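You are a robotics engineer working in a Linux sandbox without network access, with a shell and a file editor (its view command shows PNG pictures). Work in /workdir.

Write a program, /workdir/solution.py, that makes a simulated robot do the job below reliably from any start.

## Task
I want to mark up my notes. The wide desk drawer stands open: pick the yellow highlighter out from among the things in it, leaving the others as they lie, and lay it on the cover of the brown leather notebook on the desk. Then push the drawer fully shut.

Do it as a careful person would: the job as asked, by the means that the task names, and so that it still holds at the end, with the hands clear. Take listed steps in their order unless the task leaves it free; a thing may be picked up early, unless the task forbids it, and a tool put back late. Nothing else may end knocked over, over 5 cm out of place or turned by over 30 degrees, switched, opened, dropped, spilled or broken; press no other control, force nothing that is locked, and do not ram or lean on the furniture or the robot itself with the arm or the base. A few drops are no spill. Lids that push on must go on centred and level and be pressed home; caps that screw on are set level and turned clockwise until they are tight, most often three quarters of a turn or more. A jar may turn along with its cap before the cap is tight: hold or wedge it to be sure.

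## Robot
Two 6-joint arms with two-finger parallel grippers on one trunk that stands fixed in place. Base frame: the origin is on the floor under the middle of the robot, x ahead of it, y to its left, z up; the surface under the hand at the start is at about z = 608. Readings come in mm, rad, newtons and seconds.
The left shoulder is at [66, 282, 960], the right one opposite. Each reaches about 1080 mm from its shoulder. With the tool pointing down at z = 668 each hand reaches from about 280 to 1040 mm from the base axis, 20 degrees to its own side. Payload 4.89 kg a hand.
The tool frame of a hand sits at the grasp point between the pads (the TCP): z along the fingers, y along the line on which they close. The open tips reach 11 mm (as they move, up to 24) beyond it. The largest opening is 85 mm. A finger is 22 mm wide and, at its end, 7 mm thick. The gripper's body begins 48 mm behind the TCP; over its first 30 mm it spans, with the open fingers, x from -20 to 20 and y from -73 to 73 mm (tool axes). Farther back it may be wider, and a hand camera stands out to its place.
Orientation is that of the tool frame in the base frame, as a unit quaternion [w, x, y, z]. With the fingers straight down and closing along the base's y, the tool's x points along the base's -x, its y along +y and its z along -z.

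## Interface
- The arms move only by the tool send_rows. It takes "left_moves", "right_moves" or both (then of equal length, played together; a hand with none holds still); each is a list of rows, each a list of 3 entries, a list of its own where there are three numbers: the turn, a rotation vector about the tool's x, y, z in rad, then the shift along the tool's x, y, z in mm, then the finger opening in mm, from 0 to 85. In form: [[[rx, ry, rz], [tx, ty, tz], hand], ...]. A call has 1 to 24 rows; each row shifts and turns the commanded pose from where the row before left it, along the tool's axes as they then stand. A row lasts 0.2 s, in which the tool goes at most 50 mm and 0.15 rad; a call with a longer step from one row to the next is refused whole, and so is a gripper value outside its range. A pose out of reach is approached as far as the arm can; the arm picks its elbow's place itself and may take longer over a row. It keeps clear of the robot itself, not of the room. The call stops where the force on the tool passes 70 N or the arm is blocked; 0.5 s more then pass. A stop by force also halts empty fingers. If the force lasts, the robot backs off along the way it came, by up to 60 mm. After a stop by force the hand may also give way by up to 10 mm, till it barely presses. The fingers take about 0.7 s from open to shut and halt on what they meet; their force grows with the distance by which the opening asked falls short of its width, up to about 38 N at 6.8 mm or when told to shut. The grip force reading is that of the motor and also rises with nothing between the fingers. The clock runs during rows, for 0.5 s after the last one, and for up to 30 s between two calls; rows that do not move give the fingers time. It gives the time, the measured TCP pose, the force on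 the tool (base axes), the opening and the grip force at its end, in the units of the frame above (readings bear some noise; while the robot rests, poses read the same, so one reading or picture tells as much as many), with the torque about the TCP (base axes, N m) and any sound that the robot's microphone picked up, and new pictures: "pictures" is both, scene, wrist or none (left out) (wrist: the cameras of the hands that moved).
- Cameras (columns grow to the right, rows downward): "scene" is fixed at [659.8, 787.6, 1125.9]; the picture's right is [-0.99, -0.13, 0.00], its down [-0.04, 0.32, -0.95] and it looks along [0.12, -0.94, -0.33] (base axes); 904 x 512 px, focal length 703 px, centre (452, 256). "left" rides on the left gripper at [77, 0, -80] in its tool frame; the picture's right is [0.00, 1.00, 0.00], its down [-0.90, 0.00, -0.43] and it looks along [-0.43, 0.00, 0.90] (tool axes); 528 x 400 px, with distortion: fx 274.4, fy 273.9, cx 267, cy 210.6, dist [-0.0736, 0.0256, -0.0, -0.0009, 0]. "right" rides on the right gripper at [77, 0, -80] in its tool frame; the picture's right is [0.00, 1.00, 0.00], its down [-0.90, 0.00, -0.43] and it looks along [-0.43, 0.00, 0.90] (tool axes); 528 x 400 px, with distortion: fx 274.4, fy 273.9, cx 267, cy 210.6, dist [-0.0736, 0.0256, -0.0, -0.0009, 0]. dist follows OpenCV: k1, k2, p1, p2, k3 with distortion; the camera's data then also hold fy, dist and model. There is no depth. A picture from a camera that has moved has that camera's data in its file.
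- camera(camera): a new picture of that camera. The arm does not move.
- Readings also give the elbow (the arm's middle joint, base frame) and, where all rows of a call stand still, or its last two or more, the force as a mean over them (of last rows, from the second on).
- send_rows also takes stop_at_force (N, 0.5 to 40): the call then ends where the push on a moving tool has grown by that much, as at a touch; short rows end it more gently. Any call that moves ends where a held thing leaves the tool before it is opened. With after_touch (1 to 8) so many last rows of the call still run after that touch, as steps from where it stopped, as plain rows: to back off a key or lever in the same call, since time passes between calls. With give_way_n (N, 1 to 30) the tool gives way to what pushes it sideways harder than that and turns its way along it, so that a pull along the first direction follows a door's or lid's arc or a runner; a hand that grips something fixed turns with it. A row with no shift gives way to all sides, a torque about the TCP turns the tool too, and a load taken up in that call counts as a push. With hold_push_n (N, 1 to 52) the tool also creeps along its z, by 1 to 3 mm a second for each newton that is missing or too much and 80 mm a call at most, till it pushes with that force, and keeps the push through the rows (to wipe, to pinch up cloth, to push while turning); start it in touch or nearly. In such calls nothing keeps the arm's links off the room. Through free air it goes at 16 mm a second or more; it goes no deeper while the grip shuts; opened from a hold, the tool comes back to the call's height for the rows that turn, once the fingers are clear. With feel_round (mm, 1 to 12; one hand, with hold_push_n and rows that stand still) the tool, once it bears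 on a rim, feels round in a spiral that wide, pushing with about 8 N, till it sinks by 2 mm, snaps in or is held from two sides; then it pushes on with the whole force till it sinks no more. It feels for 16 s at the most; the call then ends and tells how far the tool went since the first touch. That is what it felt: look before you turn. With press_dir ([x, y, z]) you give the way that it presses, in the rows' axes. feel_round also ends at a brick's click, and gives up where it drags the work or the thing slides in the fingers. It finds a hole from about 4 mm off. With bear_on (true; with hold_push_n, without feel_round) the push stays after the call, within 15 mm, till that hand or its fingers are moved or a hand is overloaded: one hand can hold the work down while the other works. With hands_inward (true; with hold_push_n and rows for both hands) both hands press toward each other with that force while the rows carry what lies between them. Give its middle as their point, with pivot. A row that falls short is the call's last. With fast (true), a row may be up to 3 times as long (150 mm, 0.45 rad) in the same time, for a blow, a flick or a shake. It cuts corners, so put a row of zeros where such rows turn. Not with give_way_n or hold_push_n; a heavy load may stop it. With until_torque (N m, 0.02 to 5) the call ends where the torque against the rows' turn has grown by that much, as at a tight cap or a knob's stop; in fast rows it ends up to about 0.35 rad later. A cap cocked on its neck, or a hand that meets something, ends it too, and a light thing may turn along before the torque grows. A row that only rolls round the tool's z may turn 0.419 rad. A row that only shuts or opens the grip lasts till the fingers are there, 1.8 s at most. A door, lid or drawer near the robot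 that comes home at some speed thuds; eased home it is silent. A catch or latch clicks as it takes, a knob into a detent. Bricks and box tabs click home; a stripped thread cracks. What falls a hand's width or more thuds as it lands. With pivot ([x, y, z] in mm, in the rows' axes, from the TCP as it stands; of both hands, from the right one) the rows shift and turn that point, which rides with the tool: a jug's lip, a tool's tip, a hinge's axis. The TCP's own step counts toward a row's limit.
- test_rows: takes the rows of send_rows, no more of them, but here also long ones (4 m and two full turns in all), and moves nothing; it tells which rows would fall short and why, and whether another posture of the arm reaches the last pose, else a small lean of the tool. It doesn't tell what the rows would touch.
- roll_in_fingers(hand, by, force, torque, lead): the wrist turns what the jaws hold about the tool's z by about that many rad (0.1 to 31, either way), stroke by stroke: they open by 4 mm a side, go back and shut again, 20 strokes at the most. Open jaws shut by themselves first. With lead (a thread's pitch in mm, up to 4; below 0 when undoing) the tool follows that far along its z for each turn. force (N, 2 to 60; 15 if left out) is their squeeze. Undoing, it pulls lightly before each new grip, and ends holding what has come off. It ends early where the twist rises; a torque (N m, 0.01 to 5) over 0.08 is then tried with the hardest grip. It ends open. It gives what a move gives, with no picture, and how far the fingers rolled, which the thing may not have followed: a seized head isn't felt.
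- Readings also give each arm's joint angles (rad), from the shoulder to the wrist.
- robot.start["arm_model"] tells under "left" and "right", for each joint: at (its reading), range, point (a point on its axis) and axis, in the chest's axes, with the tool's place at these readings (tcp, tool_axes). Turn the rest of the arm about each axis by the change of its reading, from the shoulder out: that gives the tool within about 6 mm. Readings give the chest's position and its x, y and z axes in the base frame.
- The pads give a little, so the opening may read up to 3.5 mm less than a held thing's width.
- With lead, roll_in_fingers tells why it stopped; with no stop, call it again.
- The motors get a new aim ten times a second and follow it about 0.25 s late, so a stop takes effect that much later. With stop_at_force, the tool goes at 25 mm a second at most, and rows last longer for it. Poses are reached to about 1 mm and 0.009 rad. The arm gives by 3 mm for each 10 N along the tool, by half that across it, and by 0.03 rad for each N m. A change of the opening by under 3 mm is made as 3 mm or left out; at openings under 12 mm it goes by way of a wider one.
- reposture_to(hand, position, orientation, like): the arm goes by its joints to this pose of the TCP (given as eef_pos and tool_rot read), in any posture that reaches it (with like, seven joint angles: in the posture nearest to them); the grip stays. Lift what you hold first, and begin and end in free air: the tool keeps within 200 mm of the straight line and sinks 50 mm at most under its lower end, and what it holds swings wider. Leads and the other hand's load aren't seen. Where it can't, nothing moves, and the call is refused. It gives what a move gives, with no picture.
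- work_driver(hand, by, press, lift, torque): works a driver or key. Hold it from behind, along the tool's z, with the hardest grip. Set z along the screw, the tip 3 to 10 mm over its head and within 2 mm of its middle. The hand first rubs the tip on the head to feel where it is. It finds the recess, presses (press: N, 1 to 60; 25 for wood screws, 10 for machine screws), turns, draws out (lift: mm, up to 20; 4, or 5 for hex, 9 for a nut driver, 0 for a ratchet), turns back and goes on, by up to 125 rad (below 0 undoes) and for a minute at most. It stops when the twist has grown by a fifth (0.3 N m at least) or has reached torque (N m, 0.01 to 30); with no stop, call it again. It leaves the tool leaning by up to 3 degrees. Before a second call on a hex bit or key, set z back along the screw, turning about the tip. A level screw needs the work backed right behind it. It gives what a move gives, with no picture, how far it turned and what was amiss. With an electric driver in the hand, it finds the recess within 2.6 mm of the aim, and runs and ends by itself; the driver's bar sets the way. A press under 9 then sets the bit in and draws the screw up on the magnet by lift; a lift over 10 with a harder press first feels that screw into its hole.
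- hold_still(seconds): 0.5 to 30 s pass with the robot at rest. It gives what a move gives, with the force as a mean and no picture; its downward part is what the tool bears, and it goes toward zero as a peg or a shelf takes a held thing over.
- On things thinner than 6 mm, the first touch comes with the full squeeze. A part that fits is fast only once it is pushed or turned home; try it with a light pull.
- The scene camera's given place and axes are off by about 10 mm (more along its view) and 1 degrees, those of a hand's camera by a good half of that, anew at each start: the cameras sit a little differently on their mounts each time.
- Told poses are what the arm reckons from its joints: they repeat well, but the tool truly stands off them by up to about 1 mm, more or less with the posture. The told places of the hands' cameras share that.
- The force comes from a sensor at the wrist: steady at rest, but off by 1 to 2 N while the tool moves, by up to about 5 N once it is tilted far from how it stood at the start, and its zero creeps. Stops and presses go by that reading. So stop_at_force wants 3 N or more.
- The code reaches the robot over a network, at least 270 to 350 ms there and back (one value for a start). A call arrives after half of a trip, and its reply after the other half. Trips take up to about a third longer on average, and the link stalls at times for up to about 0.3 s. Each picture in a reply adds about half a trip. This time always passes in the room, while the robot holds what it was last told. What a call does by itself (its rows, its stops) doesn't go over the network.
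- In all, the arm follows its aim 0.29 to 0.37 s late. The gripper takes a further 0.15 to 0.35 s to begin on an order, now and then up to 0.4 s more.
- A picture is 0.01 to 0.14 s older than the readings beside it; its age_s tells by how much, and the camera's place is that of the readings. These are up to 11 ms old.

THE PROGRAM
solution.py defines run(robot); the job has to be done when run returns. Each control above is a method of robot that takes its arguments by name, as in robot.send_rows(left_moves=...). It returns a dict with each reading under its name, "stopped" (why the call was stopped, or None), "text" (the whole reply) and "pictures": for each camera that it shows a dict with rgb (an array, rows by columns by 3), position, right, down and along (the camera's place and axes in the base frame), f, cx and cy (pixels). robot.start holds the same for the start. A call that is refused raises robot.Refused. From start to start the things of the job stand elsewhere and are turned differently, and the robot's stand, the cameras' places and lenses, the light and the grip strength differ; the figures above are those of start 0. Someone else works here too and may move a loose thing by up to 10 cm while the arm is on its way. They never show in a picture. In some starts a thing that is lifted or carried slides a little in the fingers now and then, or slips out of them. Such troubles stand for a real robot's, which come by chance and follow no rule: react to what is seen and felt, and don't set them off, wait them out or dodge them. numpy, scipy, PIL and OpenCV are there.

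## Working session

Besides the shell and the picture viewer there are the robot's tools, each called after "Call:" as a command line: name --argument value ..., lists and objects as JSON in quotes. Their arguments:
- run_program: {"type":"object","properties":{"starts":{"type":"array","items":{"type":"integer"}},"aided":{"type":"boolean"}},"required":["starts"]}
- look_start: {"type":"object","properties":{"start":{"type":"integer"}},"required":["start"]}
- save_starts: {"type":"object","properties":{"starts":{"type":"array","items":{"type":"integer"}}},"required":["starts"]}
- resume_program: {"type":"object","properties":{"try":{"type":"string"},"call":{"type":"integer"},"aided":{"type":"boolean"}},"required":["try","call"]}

Start 0 reads:
t: 0.0
left_eef_pos: [694.8, 314.0, 1009.3]
left_tool_rot: [0.0, 0.001, 1.0, 0.0]
left_contact_force: [0.0, 0.0, 0.0]
left_moment: [0.0, 0.0, 0.0]
left_opening: 85.1
left_grip_force: 0.1
left_joint angles: [-0.045, 0.365, 0.0, 1.478, 1.843, 1.571, -0.045]
left_elbow: [212.1, 420.0, 1357.0]
right_eef_pos: [671.7, -230.9, 1048.0]
right_tool_rot: [0.0, 0.001, 1.0, 0.002]
right_contact_force: [0.0, 0.0, 0.0]
right_moment: [0.0, 0.0, 0.0]
right_opening: 85.1
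right_grip_force: 0.2
right_joint angles: [0.087, 0.337, 0.0, 1.417, 1.754, 1.567, 0.089]
right_elbow: [198.9, -401.0, 1360.9]
chest position: [-0.3, -0.1, 960.1]
chest axes: [[1.0, -0.0002, 0.0], [0.0002, 1.0, 0.0], [0.0, 0.0, 1.0]]
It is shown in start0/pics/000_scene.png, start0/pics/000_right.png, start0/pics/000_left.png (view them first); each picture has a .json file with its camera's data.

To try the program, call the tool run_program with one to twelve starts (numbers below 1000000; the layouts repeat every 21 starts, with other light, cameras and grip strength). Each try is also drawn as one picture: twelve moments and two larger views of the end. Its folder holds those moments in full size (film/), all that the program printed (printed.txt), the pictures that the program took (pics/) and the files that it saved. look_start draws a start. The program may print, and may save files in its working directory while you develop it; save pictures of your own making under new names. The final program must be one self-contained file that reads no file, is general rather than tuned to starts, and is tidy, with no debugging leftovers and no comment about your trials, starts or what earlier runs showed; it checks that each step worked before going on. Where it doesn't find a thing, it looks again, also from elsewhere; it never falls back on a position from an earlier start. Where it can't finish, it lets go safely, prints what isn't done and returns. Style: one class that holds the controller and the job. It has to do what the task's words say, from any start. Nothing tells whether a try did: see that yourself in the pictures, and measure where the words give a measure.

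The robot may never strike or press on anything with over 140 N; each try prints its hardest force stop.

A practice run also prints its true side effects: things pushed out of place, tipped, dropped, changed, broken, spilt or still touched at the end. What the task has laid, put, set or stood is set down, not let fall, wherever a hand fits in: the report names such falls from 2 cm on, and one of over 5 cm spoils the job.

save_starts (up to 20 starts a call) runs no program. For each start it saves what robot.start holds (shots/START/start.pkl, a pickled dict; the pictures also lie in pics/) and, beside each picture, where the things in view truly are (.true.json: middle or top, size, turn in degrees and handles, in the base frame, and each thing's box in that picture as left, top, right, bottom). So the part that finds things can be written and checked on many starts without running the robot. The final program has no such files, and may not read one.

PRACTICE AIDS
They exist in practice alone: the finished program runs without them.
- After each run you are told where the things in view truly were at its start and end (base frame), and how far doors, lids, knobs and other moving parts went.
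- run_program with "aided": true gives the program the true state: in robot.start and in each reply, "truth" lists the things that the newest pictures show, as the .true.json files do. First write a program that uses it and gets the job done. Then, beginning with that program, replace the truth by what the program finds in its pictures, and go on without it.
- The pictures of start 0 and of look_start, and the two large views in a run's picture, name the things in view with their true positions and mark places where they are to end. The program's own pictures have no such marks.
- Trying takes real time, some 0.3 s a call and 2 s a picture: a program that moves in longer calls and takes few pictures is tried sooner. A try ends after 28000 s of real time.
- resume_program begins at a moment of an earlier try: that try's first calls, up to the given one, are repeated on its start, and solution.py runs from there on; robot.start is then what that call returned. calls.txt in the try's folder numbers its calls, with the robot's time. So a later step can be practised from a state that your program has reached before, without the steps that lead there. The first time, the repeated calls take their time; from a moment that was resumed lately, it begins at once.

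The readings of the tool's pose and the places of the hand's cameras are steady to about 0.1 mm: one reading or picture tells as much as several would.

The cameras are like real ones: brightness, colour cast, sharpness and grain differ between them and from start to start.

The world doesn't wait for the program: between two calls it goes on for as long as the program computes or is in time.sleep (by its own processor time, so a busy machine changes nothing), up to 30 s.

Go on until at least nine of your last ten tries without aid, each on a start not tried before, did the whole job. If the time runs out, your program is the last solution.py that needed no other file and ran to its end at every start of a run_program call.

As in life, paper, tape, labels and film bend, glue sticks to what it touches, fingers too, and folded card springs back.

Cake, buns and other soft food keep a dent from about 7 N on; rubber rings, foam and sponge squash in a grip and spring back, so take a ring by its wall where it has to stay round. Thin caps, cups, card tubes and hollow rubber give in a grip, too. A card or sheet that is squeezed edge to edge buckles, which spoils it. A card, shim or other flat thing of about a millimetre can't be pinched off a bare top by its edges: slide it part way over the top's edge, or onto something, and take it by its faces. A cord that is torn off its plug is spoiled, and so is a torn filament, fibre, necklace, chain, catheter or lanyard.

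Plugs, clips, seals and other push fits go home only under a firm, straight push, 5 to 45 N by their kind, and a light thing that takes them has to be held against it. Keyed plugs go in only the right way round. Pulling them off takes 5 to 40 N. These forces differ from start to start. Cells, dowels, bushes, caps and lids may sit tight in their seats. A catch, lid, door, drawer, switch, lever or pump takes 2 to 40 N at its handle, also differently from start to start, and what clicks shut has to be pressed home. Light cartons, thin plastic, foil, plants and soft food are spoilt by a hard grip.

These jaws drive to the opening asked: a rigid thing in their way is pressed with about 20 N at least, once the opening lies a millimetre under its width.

```bash
cd /workdir; ls -laR . | head -50; cat start0/pics/*.json; nproc; free -g; python3 -c "import cv2, numpy, scipy; print(cv2.__version__, numpy.__version__, scipy.__version__)"
```

```text
.:
total 16
drwxr-xr-x  4 agent agent 4096 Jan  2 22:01 .
drwxr-xr-x 22 root  root  4096 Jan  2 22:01 ..
drwxr-xr-x  2 agent agent 4096 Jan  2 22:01 pics
drwxr-xr-x  3 agent agent 4096 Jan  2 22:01 start0

./pics:
total 8
drwxr-xr-x 2 agent agent 4096 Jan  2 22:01 .
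drwxr-xr-x 4 agent agent 4096 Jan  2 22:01 ..

./start0:
total 12
drwxr-xr-x 3 agent agent 4096 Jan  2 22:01 .
drwxr-xr-x 4 agent agent 4096 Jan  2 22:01 ..
drwxr-xr-x 2 agent agent 4096 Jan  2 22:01 pics

./start0/pics:
total 1148
drwxr-xr-x 2 agent agent   4096 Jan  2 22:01 .
drwxr-xr-x 3 agent agent   4096 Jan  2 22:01 ..
-rw-r--r-- 1 agent agent    269 Jan  1  1970 000_left.json
-rw-r--r-- 1 agent agent 278773 Jan  1  1970 000_left.png
-rw-r--r-- 1 agent agent    271 Jan  1  1970 000_right.json
-rw-r--r-- 1 agent agent 286013 Jan  1  1970 000_right.png
-rw-r--r-- 1 agent agent    197 Jan  1  1970 000_scene.json
-rw-r--r-- 1 agent agent 581853 Jan  1  1970 000_scene.png
{"position": [618.1, 313.0, 1090.0], "right": [0.0008, 1.0, 0.0007], "down": [0.9032, -0.001, 0.4291], "along": [0.4291, 0.0003, -0.9032], "f": 274.4, "cx": 267.0, "cy": 210.6, "fy": 273.9, "dist": [-0.0736, 0.0256, -0.0, -0.0009, 0], "model": "radial", "age_s": 0.019}{"position": [593.7, -230.6, 1128.6], "right": [0.0014, 1.0, 0.0037], "down": [0.9031, -0.0029, 0.4294], "along": [0.4294, 0.0027, -0.9031], "f": 274.4, "cx": 267.0, "cy": 210.6, "fy": 273.9, "dist": [-0.0736, 0.0256, -0.0, -0.0009, 0], "model": "radial", "age_s": 0.018}{"position": [659.8, 787.6, 1125.9], "right": [-0.9916, -0.1296, 0.0], "down": [-0.0423, 0.3241, -0.9451], "along": [0.1225, -0.9371, -0.3268], "f": 703.4, "cx": 452.0, "cy": 256.0, "age_s": 0.045}2
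               total        used        free      shared  buff/cache   available
Mem:               3           0           3           0           0           3
Swap:              0           0           0
4.12.0 2.3.5 1.16.1
```

View /workdir/start0/pics/000_scene.png

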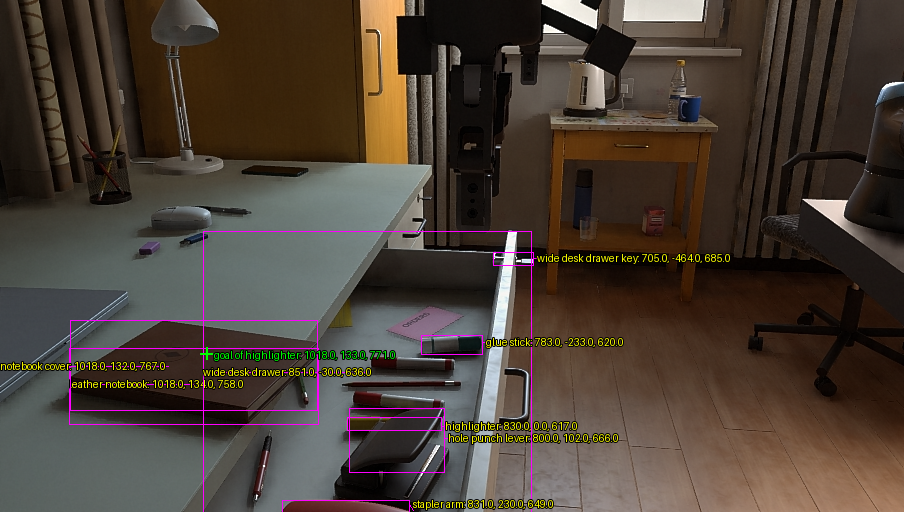

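View /workdir/start0/pics/000_right.png

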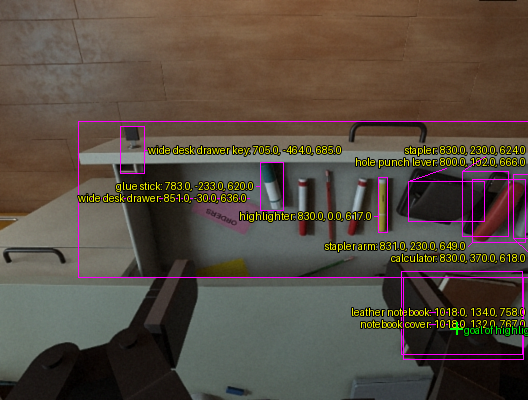

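View /workdir/start0/pics/000_left.png

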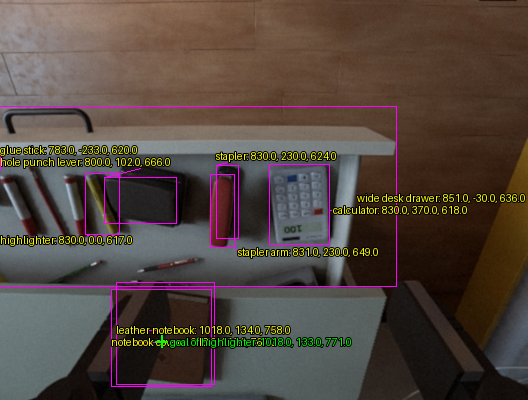

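Call:
save_starts --starts '[0,1,2,3,4,5,6,7,8,9,10,11]'

```text
shots/0: start.pkl, pics/000_scene.true.json, pics/000_right.true.json, pics/000_left.true.json
shots/1: start.pkl, pics/000_scene.true.json, pics/000_right.true.json, pics/000_left.true.json
shots/2: start.pkl, pics/000_scene.true.json, pics/000_right.true.json, pics/000_left.true.json
shots/3: start.pkl, pics/000_scene.true.json, pics/000_right.true.json, pics/000_left.true.json
shots/4: start.pkl, pics/000_scene.true.json, pics/000_right.true.json, pics/000_left.true.json
shots/5: start.pkl, pics/000_scene.true.json, pics/000_right.true.json, pics/000_left.true.json
shots/6: start.pkl, pics/000_scene.true.json, pics/000_right.true.json, pics/000_left.true.json
shots/7: start.pkl, pics/000_scene.true.json, pics/000_right.true.json, pics/000_left.true.json
shots/8: start.pkl, pics/000_scene.true.json, pics/000_right.true.json, pics/000_left.true.json
shots/9: start.pkl, pics/000_scene.true.json, pics/000_right.true.json, pics/000_left.true.json
shots/10: start.pkl, pics/000_scene.true.json, pics/000_right.true.json, pics/000_left.true.json
shots/11: start.pkl, pics/000_scene.true.json, pics/000_right.true.json, pics/000_left.true.json
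```

```bash
cd /workdir; ls shots shots/0 shots/0/pics; cat shots/0/pics/000_right.true.json; echo; python3 -c "
import pickle
d=pickle.load(open('shots/0/start.pkl','rb'))
for k,v in d.items():
    if k=='pictures':
        for c,p in v.items(): print(c,{a:(b if a!='rgb' else b.shape) for a,b in p.items()})
    else: print(k,repr(v))
"
```

```text
shots:
0
1
10
11
2
3
4
5
6
7
8
9

shots/0:
pics
start.pkl

shots/0/pics:
000_left.json
000_left.png
000_left.true.json
000_right.json
000_right.png
000_right.true.json
000_scene.json
000_scene.png
000_scene.true.json
{"time_s": 0.0, "things": [{"name": "highlighter", "centre": [830.0, 0.0, 617.0], "size": [122.0, 17.0, 17.0], "yaw": 9.0, "tilt": 0, "foot_top_z": [608.0, 625.0], "box": [378, 177, 387, 232]}, {"name": "leather notebook", "centre": [1018.0, 134.0, 758.0], "size": [150.0, 212.0, 16.0], "yaw": -100.0, "tilt": 0, "foot_top_z": [750.0, 765.0], "box": [401, 271, 522, 354]}, {"name": "wide desk drawer", "centre": [851.0, -30.0, 636.0], "handles": [[658.0, -30.0, 652.0]], "moves": "slides", "axis": [-1.0, 0.0, 0.0], "now": 260.0, "shut_open": [0.0, 340.0], "box": [78, 121, 546, 277]}, {"name": "stapler arm", "centre": [831.0, 230.0, 649.0], "handles": [[791.0, 236.0, 664.0]], "moves": "turns", "axis": [-0.16, -0.99, 0.0], "pivot": [888.0, 221.0, 632.0], "now": -0.0, "shut_open": [0.0, 9.0], "box": [472, 179, 525, 242]}, {"name": "hole punch lever", "centre": [800.0, 102.0, 666.0], "handles": [[774.0, 107.0, 680.0]], "moves": "turns", "axis": [-0.21, -0.98, 0.0], "pivot": [838.0, 94.0, 642.0], "now": -0.0, "shut_open": [0.0, 16.0], "box": [408, 181, 484, 221]}, {"name": "calculator", "centre": [830.0, 370.0, 618.0], "size": [100.0, 145.0, 20.0], "yaw": -83.0, "tilt": 0, "foot_top_z": [608.0, 628.0], "box": [513, 174, 546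, 238]}, {"name": "stapler", "centre": [830.0, 230.0, 624.0], "size": [150.0, 38.0, 32.0], "yaw": -9.0, "tilt": 0, "foot_top_z": [608.0, 640.0], "box": [462, 171, 508, 236]}, {"name": "wide desk drawer key", "centre": [705.0, -464.0, 685.0], "handles": [[667.0, -462.0, 685.0]], "moves": "turns", "axis": [-1.0, 0.0, 0.0], "pivot": [690.0, -462.0, 685.0], "now": -0.0, "shut_open": [0.0, 90.0], "box": [120, 126, 144, 173]}, {"name": "glue stick", "centre": [783.0, -233.0, 620.0], "size": [25.0, 24.0, 97.0], "yaw": -75.0, "tilt": 90, "foot_top_z": [608.0, 632.0], "box": [260, 162, 283, 210]}, {"name": "notebook cover", "centre": [1018.0, 132.0, 767.0], "handles": [[1006.0, 59.0, 767.0]], "moves": "turns", "axis": [-0.99, 0.17, 0.0], "pivot": [1030.0, 206.0, 767.0], "now": -0.0, "shut_open": [0.0, 170.0], "box": [403, 277, 523, 359]}]}
stopped None
text 't: 0.0\nleft_eef_pos: [694.8, 314.0, 1009.3]\nleft_tool_rot: [0.0, 0.001, 1.0, 0.0]\nleft_contact_force: [0.0, 0.0, 0.0]\nleft_moment: [0.0, 0.0, 0.0]\nleft_opening: 85.1\nleft_grip_force: 0.1\nleft_joint angles: [-0.045, 0.365, 0.0, 1.478, 1.843, 1.571, -0.045]\nleft_elbow: [212.1, 420.0, 1357.0]\nright_eef_pos: [671.7, -230.9, 1048.0]\nright_tool_rot: [0.0, 0.001, 1.0, 0.002]\nright_contact_force: [0.0, 0.0, 0.0]\nright_moment: [0.0, 0.0, 0.0]\nright_opening: 85.1\nright_grip_force: 0.2\nright_joint angles: [0.087, 0.337, 0.0, 1.417, 1.754, 1.567, 0.089]\nright_elbow: [198.9, -401.0, 1360.9]\nchest position: [-0.3, -0.1, 960.1]\nchest axes: [[1.0, -0.0002, 0.0], [0.0002, 1.0, 0.0], [0.0, 0.0, 1.0]]'
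t 0.0
left_eef_pos [694.8, 314.0, 1009.3]
left_tool_rot [0.0, 0.001, 1.0, 0.0]
left_contact_force [0.0, 0.0, 0.0]
left_moment [0.0, 0.0, 0.0]
left_opening 85.1
left_grip_force 0.1
left_joint angles [-0.045, 0.365, 0.0, 1.478, 1.843, 1.571, -0.045]
left_elbow [212.1, 420.0, 1357.0]
right_eef_pos [671.7, -230.9, 1048.0]
right_tool_rot [0.0, 0.001, 1.0, 0.002]
right_contact_force [0.0, 0.0, 0.0]
right_moment [0.0, 0.0, 0.0]
right_opening 85.1
right_grip_force 0.2
right_joint angles [0.087, 0.337, 0.0, 1.417, 1.754, 1.567, 0.089]
right_elbow [198.9, -401.0, 1360.9]
chest position [-0.3, -0.1, 960.1]
chest axes [[1.0, -0.0002, 0.0], [0.0002, 1.0, 0.0], [0.0, 0.0, 1.0]]
scene {'position': array([ 659.8,  787.6, 1125.9]), 'right': array([-0.9916, -0.1296,  0.    ]), 'down': array([-0.0423,  0.3241, -0.9451]), 'along': array([ 0.1225, -0.9371, -0.3268]), 'f': 703.4, 'cx': 452.0, 'cy': 256.0, 'age_s': 0.045, 'rgb': (512, 904, 3)}
right {'position': array([ 593.7, -230.6, 1128.6]), 'right': array([0.0014, 1.    , 0.0037]), 'down': array([ 0.9031, -0.0029,  0.4294]), 'along': array([ 0.4294,  0.0027, -0.9031]), 'f': 274.4, 'cx': 267.0, 'cy': 210.6, 'fy': 273.9, 'dist': array([-0.0736,  0.0256, -0.    , -0.0009,  0.    ]), 'model': 'radial', 'age_s': 0.018, 'rgb': (400, 528, 3)}
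left {'position': array([ 618.1,  313. , 1090. ]), 'right': array([8.e-04, 1.e+00, 7.e-04]), 'down': array([ 0.9032, -0.001 ,  0.4291]), 'along': array([ 4.291e-01,  3.000e-04, -9.032e-01]), 'f': 274.4, 'cx': 267.0, 'cy': 210.6, 'fy': 273.9, 'dist': array([-0.0736,  0.0256, -0.    , -0.0009,  0.    ]), 'model': 'radial', 'age_s': 0.019, 'rgb': (400, 528, 3)}
arm_model {'left': {'at': [-0.04451, 0.36547, 0.0, 1.47864, 1.84377, 1.5708, -0.0452], 'range': [[-2.96706, 2.96706], [-1.65806, 1.95477], [0.0, 0.0], [0.03491, 2.86234], [-1.15192, 4.76475], [-2.96706, 2.96706], [-3.05433, 3.05433]], 'point': [[60.0, 420.0, 0.0], [66.1, 282.1, 0.0], [66.1, 282.1, 0.0], [212.1, 419.8, 396.9], [589.1, 436.6, 291.1], [594.8, 309.7, 291.1], [694.7, 314.1, 191.1]], 'axis': [[0.0, 0.0, -1.0], [-0.0445, 0.999, 0.0], [0.0, 0.0, 0.0], [-0.0445, 0.999, 0.0], [0.0445, -0.999, 0.0], [0.999, 0.0445, -0.0003], [0.0003, 0.0, 1.0]], 'slides': [False, False, False, False, False, False, False], 'tcp': [694.6, 314.1, 49.1], 'tool_axes': [[-1.0, 0.0007, 0.0003], [0.0007, 1.0, 0.0], [-0.0003, 0.0, -1.0]]}, 'right': {'at': [0.08814, 0.33667, 0.0, 1.41651, 1.75318, 1.56748, 0.08936], 'range': [[-2.96706, 2.96706], [-1.65806, 1.95477], [0.0, 0.0], [0.03491, 2.86234], [-1.15192, 4.76475], [-2.96706, 2.96706], [-3.05433, 3.05433]], 'point': [[60.0, -420.0, 0.0], [47.9, -282.5, 0.0], [47.9, -282.5, 0.0], [199.2, -400.7, 401.2], [583.2, -366.8, 330.1], [572.0, -240.2, 330.1], [671.6, -231.1, 230.1]], 'axis': [[0.0, 0.0, 1.0], [-0.088, 0.9961, 0.0], [0.0, 0.0, 0.0], [-0.088, 0.9961, 0.0], [0.088, -0.9961, 0.0], [-0.9961, -0.088, -0.0002], [-0.0001, 0.0032, -1.0]], 'slides': [False, False, False, False, False, False, False], 'tcp': [671.6, -230.7, 88.1], 'tool_axes': [[-1.0, 0.0012, 0.0001], [0.0012, 1.0, 0.0032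], [-0.0001, 0.0032, -1.0]]}}
```

```bash
cd /workdir; cat > mont.py <<'E'
import pickle,json,sys,numpy as np,cv2
def load(s): return pickle.load(open(f'shots/{s}/start.pkl','rb'))
def truth(s):
    T={}
    for c in('scene','left','right'):
        for t in json.load(open(f'shots/{s}/pics/000_{c}.true.json'))['things']: T[t['name']]=t
    return T
if __name__=='__main__':
    ss=[int(a) for a in sys.argv[2:]]
    rows=[]
    for s in ss:
        d=load(s);P=d['pictures']
        sc=cv2.resize(P['scene']['rgb'],(706,400),interpolation=cv2.INTER_AREA)
        r=np.hstack([sc,P['right']['rgb'],P['left']['rgb']]).copy()
        cv2.putText(r,str(s),(10,30),0,1,(255,255,0),2)
        rows.append(r)
    cv2.imwrite(sys.argv[1],np.vstack(rows)[...,::-1])
E
python3 mont.py m0.png 0 1 2 3; python3 mont.py m1.png 4 5 6 7; python3 mont.py m2.png 8 9 10 11
python3 -c "
from mont import *
for s in range(12):
    d=load(s);T=truth(s)
    print(s,d['left_eef_pos'],d['right_eef_pos'],d['chest position'],d['pictures']['scene']['position'])
    for n in T:
        t=T[n]
        if n in('highlighter','leather notebook','wide desk drawer','wide desk drawer key'): print('   ',n,{k:v for k,v in t.items() if k not in('name','box','moves','shut_open')})
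    print('   ',[n for n in T])
"
```

```text
0 [694.8, 314.0, 1009.3] [671.7, -230.9, 1048.0] [-0.3, -0.1, 960.1] [ 659.8  787.6 1125.9]
    highlighter {'centre': [830.0, 0.0, 617.0], 'size': [122.0, 17.0, 17.0], 'yaw': 9.0, 'tilt': 0, 'foot_top_z': [608.0, 625.0]}
    leather notebook {'centre': [1018.0, 134.0, 758.0], 'size': [150.0, 212.0, 16.0], 'yaw': -100.0, 'tilt': 0, 'foot_top_z': [750.0, 765.0]}
    wide desk drawer {'centre': [851.0, -30.0, 636.0], 'handles': [[658.0, -30.0, 652.0]], 'axis': [-1.0, 0.0, 0.0], 'now': 260.0}
    wide desk drawer key {'centre': [705.0, -464.0, 685.0], 'handles': [[667.0, -462.0, 685.0]], 'axis': [-1.0, 0.0, 0.0], 'pivot': [690.0, -462.0, 685.0], 'now': -0.0}
    ['highlighter', 'leather notebook', 'wide desk drawer', 'stapler arm', 'hole punch lever', 'calculator', 'stapler', 'wide desk drawer key', 'glue stick', 'notebook cover']
1 [556.2, -67.9, 1051.8] [405.7, -596.5, 1009.4] [-0.1, -0.0, 960.1] [ 972.1  267.  1189.8]
    highlighter {'centre': [587.0, -516.0, 617.0], 'size': [122.0, 17.0, 17.0], 'yaw': -36.0, 'tilt': 0, 'foot_top_z': [608.0, 625.0]}
    leather notebook {'centre': [674.0, -722.0, 758.0], 'size': [150.0, 212.0, 16.0], 'yaw': -67.0, 'tilt': 0, 'foot_top_z': [750.0, 765.0]}
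    wide desk drawer {'centre': [581.0, -552.0, 636.0], 'handles': [[444.0, -415.0, 652.0]], 'axis': [-0.71, 0.71, 0.0], 'now': 260.0}
    wide desk drawer key {'centre': [171.0, -756.0, 685.0], 'handles': [[145.0, -728.0, 685.0]], 'axis': [-0.71, 0.71, 0.0], 'pivot': [161.0, -744.0, 685.0], 'now': -0.0}
    ['highlighter', 'leather notebook', 'wide desk drawer', 'notebook cover', 'glue stick', 'marker pen', 'pencil', 'marker cap', 'wide desk drawer key', 'index card', 'hole punch lever']
2 [614.4, 193.9, 991.5] [502.9, -344.1, 1019.1] [-0.0, 0.0, 960.0] [ 550.5  781.1 1028.1]
    highlighter {'centre': [780.0, -50.0, 617.0], 'size': [122.0, 17.0, 17.0], 'yaw': 9.0, 'tilt': 0, 'foot_top_z': [608.0, 625.0]}
    leather notebook {'centre': [991.0, -221.0, 758.0], 'size': [150.0, 212.0, 16.0], 'yaw': -69.0, 'tilt': 0, 'foot_top_z': [750.0, 765.0]}
    wide desk drawer {'centre': [801.0, -79.0, 636.0], 'handles': [[608.0, -79.0, 652.0]], 'axis': [-1.0, 0.0, 0.0], 'now': 260.0}
    wide desk drawer key {'centre': [655.0, -514.0, 685.0], 'handles': [[617.0, -512.0, 685.0]], 'axis': [-1.0, 0.0, 0.0], 'pivot': [640.0, -512.0, 685.0], 'now': -0.0}
    ['highlighter', 'leather notebook', 'wide desk drawer', 'hole punch lever', 'stapler arm', 'wide desk drawer key', 'stapler', 'hole punch', 'calculator']
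3 [491.2, 550.5, 1033.7] [554.4, 83.8, 963.7] [0.1, -0.1, 959.9] [ 953.4 -262.9 1144. ]
    highlighter {'centre': [532.0, 601.0, 616.0], 'size': [122.0, 17.0, 17.0], 'yaw': -47.0, 'tilt': 0, 'foot_top_z': [608.0, 625.0]}
    leather notebook {'centre': [746.0, 602.0, 758.0], 'size': [150.0, 212.0, 16.0], 'yaw': 61.0, 'tilt': 0, 'foot_top_z': [750.0, 765.0]}
    wide desk drawer {'centre': [587.0, 475.0, 636.0], 'handles': [[451.0, 339.0, 652.0]], 'axis': [-0.71, -0.71, 0.0], 'now': 260.0}
    wide desk drawer key {'centre': [792.0, 65.0, 685.0], 'handles': [[763.0, 39.0, 685.0]], 'axis': [-0.71, -0.71, 0.0], 'pivot': [779.0, 55.0, 685.0], 'now': -0.0}
    ['highlighter', 'leather notebook', 'wide desk drawer', 'wide desk drawer key', 'hole punch lever', 'notebook cover', 'stapler arm', 'hole punch', 'glue stick', 'stapler', 'pen', 'marker pen', 'marker cap']
4 [575.9, 196.6, 985.6] [564.1, -298.6, 947.4] [-0.2, 0.0, 960.0] [ 634.6 -842.9 1068.7]
    highlighter {'centre': [730.0, 0.0, 617.0], 'size': [122.0, 17.0, 17.0], 'yaw': 9.0, 'tilt': 0, 'foot_top_z': [608.0, 625.0]}
    leather notebook {'centre': [935.0, -59.0, 758.0], 'size': [150.0, 212.0, 16.0], 'yaw': 98.0, 'tilt': 0, 'foot_top_z': [750.0, 765.0]}
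    wide desk drawer {'centre': [751.0, -30.0, 636.0], 'handles': [[558.0, -30.0, 652.0]], 'axis': [-1.0, 0.0, 0.0], 'now': 260.0}
    wide desk drawer key {'centre': [605.0, -464.0, 685.0], 'handles': [[567.0, -462.0, 685.0]], 'axis': [-1.0, 0.0, 0.0], 'pivot': [590.0, -462.0, 685.0], 'now': -0.0}
    ['highlighter', 'leather notebook', 'wide desk drawer', 'wide desk drawer key', 'glue stick', 'hole punch lever', 'stapler arm', 'index card', 'marker pen', 'hole punch', 'stapler', 'marker cap', 'pencil', 'calculator']
5 [587.8, 251.3, 979.9] [631.3, -336.6, 969.1] [0.1, 0.0, 960.1] [ 157.7 -632.4 1059.3]
    highlighter {'centre': [784.0, -2.0, 616.0], 'size': [122.0, 17.0, 17.0], 'yaw': 1.0, 'tilt': 0, 'foot_top_z': [608.0, 625.0]}
    leather notebook {'centre': [938.0, 24.0, 758.0], 'size': [150.0, 212.0, 16.0], 'yaw': -70.0, 'tilt': 0, 'foot_top_z': [750.0, 765.0]}
    wide desk drawer {'centre': [751.0, -30.0, 636.0], 'handles': [[558.0, -30.0, 652.0]], 'axis': [-1.0, 0.0, 0.0], 'now': 260.0}
    wide desk drawer key {'centre': [605.0, -464.0, 685.0], 'handles': [[567.0, -462.0, 685.0]], 'axis': [-1.0, 0.0, 0.0], 'pivot': [590.0, -462.0, 685.0], 'now': -0.0}
    ['highlighter', 'leather notebook', 'wide desk drawer', 'wide desk drawer key', 'stapler arm', 'hole punch lever', 'glue stick', 'index card', 'stapler', 'marker pen', 'hole punch', 'calculator', 'marker cap', 'pencil']
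6 [533.0, 171.5, 1036.5] [602.2, -339.4, 1002.6] [-0.2, 0.1, 959.9] [ 330.2 -816.6 1005.3]
    highlighter {'centre': [730.0, 0.0, 617.0], 'size': [122.0, 17.0, 17.0], 'yaw': 9.0, 'tilt': 0, 'foot_top_z': [608.0, 625.0]}
    leather notebook {'centre': [925.0, -75.0, 758.0], 'size': [150.0, 212.0, 16.0], 'yaw': 154.0, 'tilt': 0, 'foot_top_z': [750.0, 765.0]}
    wide desk drawer {'centre': [751.0, -30.0, 636.0], 'handles': [[558.0, -30.0, 652.0]], 'axis': [-1.0, 0.0, 0.0], 'now': 260.0}
    wide desk drawer key {'centre': [605.0, -464.0, 685.0], 'handles': [[567.0, -462.0, 685.0]], 'axis': [-1.0, 0.0, 0.0], 'pivot': [590.0, -462.0, 685.0], 'now': -0.0}
    ['highlighter', 'leather notebook', 'wide desk drawer', 'wide desk drawer key', 'glue stick', 'hole punch lever', 'index card', 'marker pen', 'stapler arm']
7 [576.2, 204.9, 981.8] [684.4, -251.4, 1022.4] [-0.2, 0.0, 960.2] [ 823.3  767.2 1144.7]
    highlighter {'centre': [780.0, 0.0, 617.0], 'size': [122.0, 17.0, 17.0], 'yaw': 9.0, 'tilt': 0, 'foot_top_z': [608.0, 625.0]}
    leather notebook {'centre': [981.0, 177.0, 758.0], 'size': [150.0, 212.0, 16.0], 'yaw': 160.0, 'tilt': 0, 'foot_top_z': [750.0, 765.0]}
    wide desk drawer {'centre': [801.0, -30.0, 636.0], 'handles': [[608.0, -30.0, 652.0]], 'axis': [-1.0, 0.0, 0.0], 'now': 260.0}
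    wide desk drawer key {'centre': [655.0, -464.0, 685.0], 'handles': [[617.0, -462.0, 685.0]], 'axis': [-1.0, 0.0, 0.0], 'pivot': [640.0, -462.0, 685.0], 'now': -0.0}
    ['highlighter', 'leather notebook', 'wide desk drawer', 'hole punch lever', 'stapler arm', 'wide desk drawer key', 'glue stick', 'hole punch', 'marker pen', 'stapler', 'index card', 'marker cap', 'pencil']
8 [591.1, 324.9, 983.8] [558.5, -256.9, 1018.9] [0.1, -0.1, 960.0] [ 700.1 -777.   995. ]
    highlighter {'centre': [688.0, 48.0, 616.0], 'size': [122.0, 17.0, 17.0], 'yaw': 2.0, 'tilt': 0, 'foot_top_z': [608.0, 625.0]}
    leather notebook {'centre': [943.0, 80.0, 758.0], 'size': [150.0, 212.0, 16.0], 'yaw': 108.0, 'tilt': 0, 'foot_top_z': [750.0, 765.0]}
    wide desk drawer {'centre': [751.0, 20.0, 636.0], 'handles': [[558.0, 20.0, 652.0]], 'axis': [-1.0, 0.0, 0.0], 'now': 260.0}
    wide desk drawer key {'centre': [605.0, -414.0, 685.0], 'handles': [[567.0, -412.0, 685.0]], 'axis': [-1.0, 0.0, 0.0], 'pivot': [590.0, -412.0, 685.0], 'now': -0.0}
    ['highlighter', 'leather notebook', 'wide desk drawer', 'stapler arm', 'wide desk drawer key', 'hole punch lever', 'stapler', 'calculator', 'hole punch', 'glue stick', 'index card']
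9 [615.7, 355.7, 964.4] [558.0, -256.4, 959.0] [0.0, 0.0, 960.0] [  648.5 -1059.5  1236.4]
    highlighter {'centre': [883.0, -3.0, 616.0], 'size': [122.0, 17.0, 17.0], 'yaw': -178.0, 'tilt': 0, 'foot_top_z': [608.0, 625.0]}
    leather notebook {'centre': [1040.0, 193.0, 758.0], 'size': [150.0, 212.0, 16.0], 'yaw': -49.0, 'tilt': 0, 'foot_top_z': [750.0, 765.0]}
    wide desk drawer {'centre': [851.0, -30.0, 636.0], 'handles': [[658.0, -30.0, 652.0]], 'axis': [-1.0, 0.0, 0.0], 'now': 260.0}
    wide desk drawer key {'centre': [705.0, -464.0, 685.0], 'handles': [[667.0, -462.0, 685.0]], 'axis': [-1.0, 0.0, 0.0], 'pivot': [690.0, -462.0, 685.0], 'now': -0.0}
    ['highlighter', 'leather notebook', 'wide desk drawer', 'wide desk drawer key', 'stapler arm', 'glue stick', 'calculator', 'hole punch lever', 'stapler', 'marker pen']
10 [680.9, 260.0, 966.8] [690.6, -388.9, 1027.8] [0.2, 0.1, 960.1] [ 578.6 -853.5 1004.2]
    highlighter {'centre': [730.0, -50.0, 617.0], 'size': [122.0, 17.0, 17.0], 'yaw': 9.0, 'tilt': 0, 'foot_top_z': [608.0, 625.0]}
    leather notebook {'centre': [909.0, 50.0, 758.0], 'size': [150.0, 212.0, 16.0], 'yaw': -12.0, 'tilt': 0, 'foot_top_z': [750.0, 765.0]}
    wide desk drawer {'centre': [751.0, -80.0, 636.0], 'handles': [[558.0, -80.0, 652.0]], 'axis': [-1.0, 0.0, 0.0], 'now': 260.0}
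    wide desk drawer key {'centre': [605.0, -514.0, 685.0], 'handles': [[567.0, -512.0, 685.0]], 'axis': [-1.0, 0.0, 0.0], 'pivot': [590.0, -512.0, 685.0], 'now': -0.0}
    ['highlighter', 'leather notebook', 'wide desk drawer', 'stapler arm', 'calculator', 'stapler', 'hole punch lever', 'notebook cover', 'wide desk drawer key', 'hole punch', 'tape dispenser', 'glue stick', 'index card', 'marker pen']
11 [394.8, 532.4, 1008.0] [559.7, 27.1, 950.4] [0.0, 0.0, 960.0] [ 999.2 -272.  1106. ]
    highlighter {'centre': [516.0, 516.0, 617.0], 'size': [122.0, 17.0, 17.0], 'yaw': 54.0, 'tilt': 0, 'foot_top_z': [608.0, 625.0]}
    leather notebook {'centre': [761.0, 520.0, 758.0], 'size': [150.0, 212.0, 16.0], 'yaw': 36.0, 'tilt': 0, 'foot_top_z': [750.0, 765.0]}
    wide desk drawer {'centre': [552.0, 510.0, 636.0], 'handles': [[415.0, 374.0, 652.0]], 'axis': [-0.71, -0.71, 0.0], 'now': 260.0}
    wide desk drawer key {'centre': [756.0, 100.0, 685.0], 'handles': [[728.0, 74.0, 685.0]], 'axis': [-0.71, -0.71, 0.0], 'pivot': [744.0, 91.0, 685.0], 'now': -0.0}
    ['highlighter', 'leather notebook', 'wide desk drawer', 'wide desk drawer key', 'hole punch lever', 'stapler arm', 'hole punch', 'stapler', 'marker pen', 'marker cap', 'notebook cover', 'glue stick', 'pen']
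```

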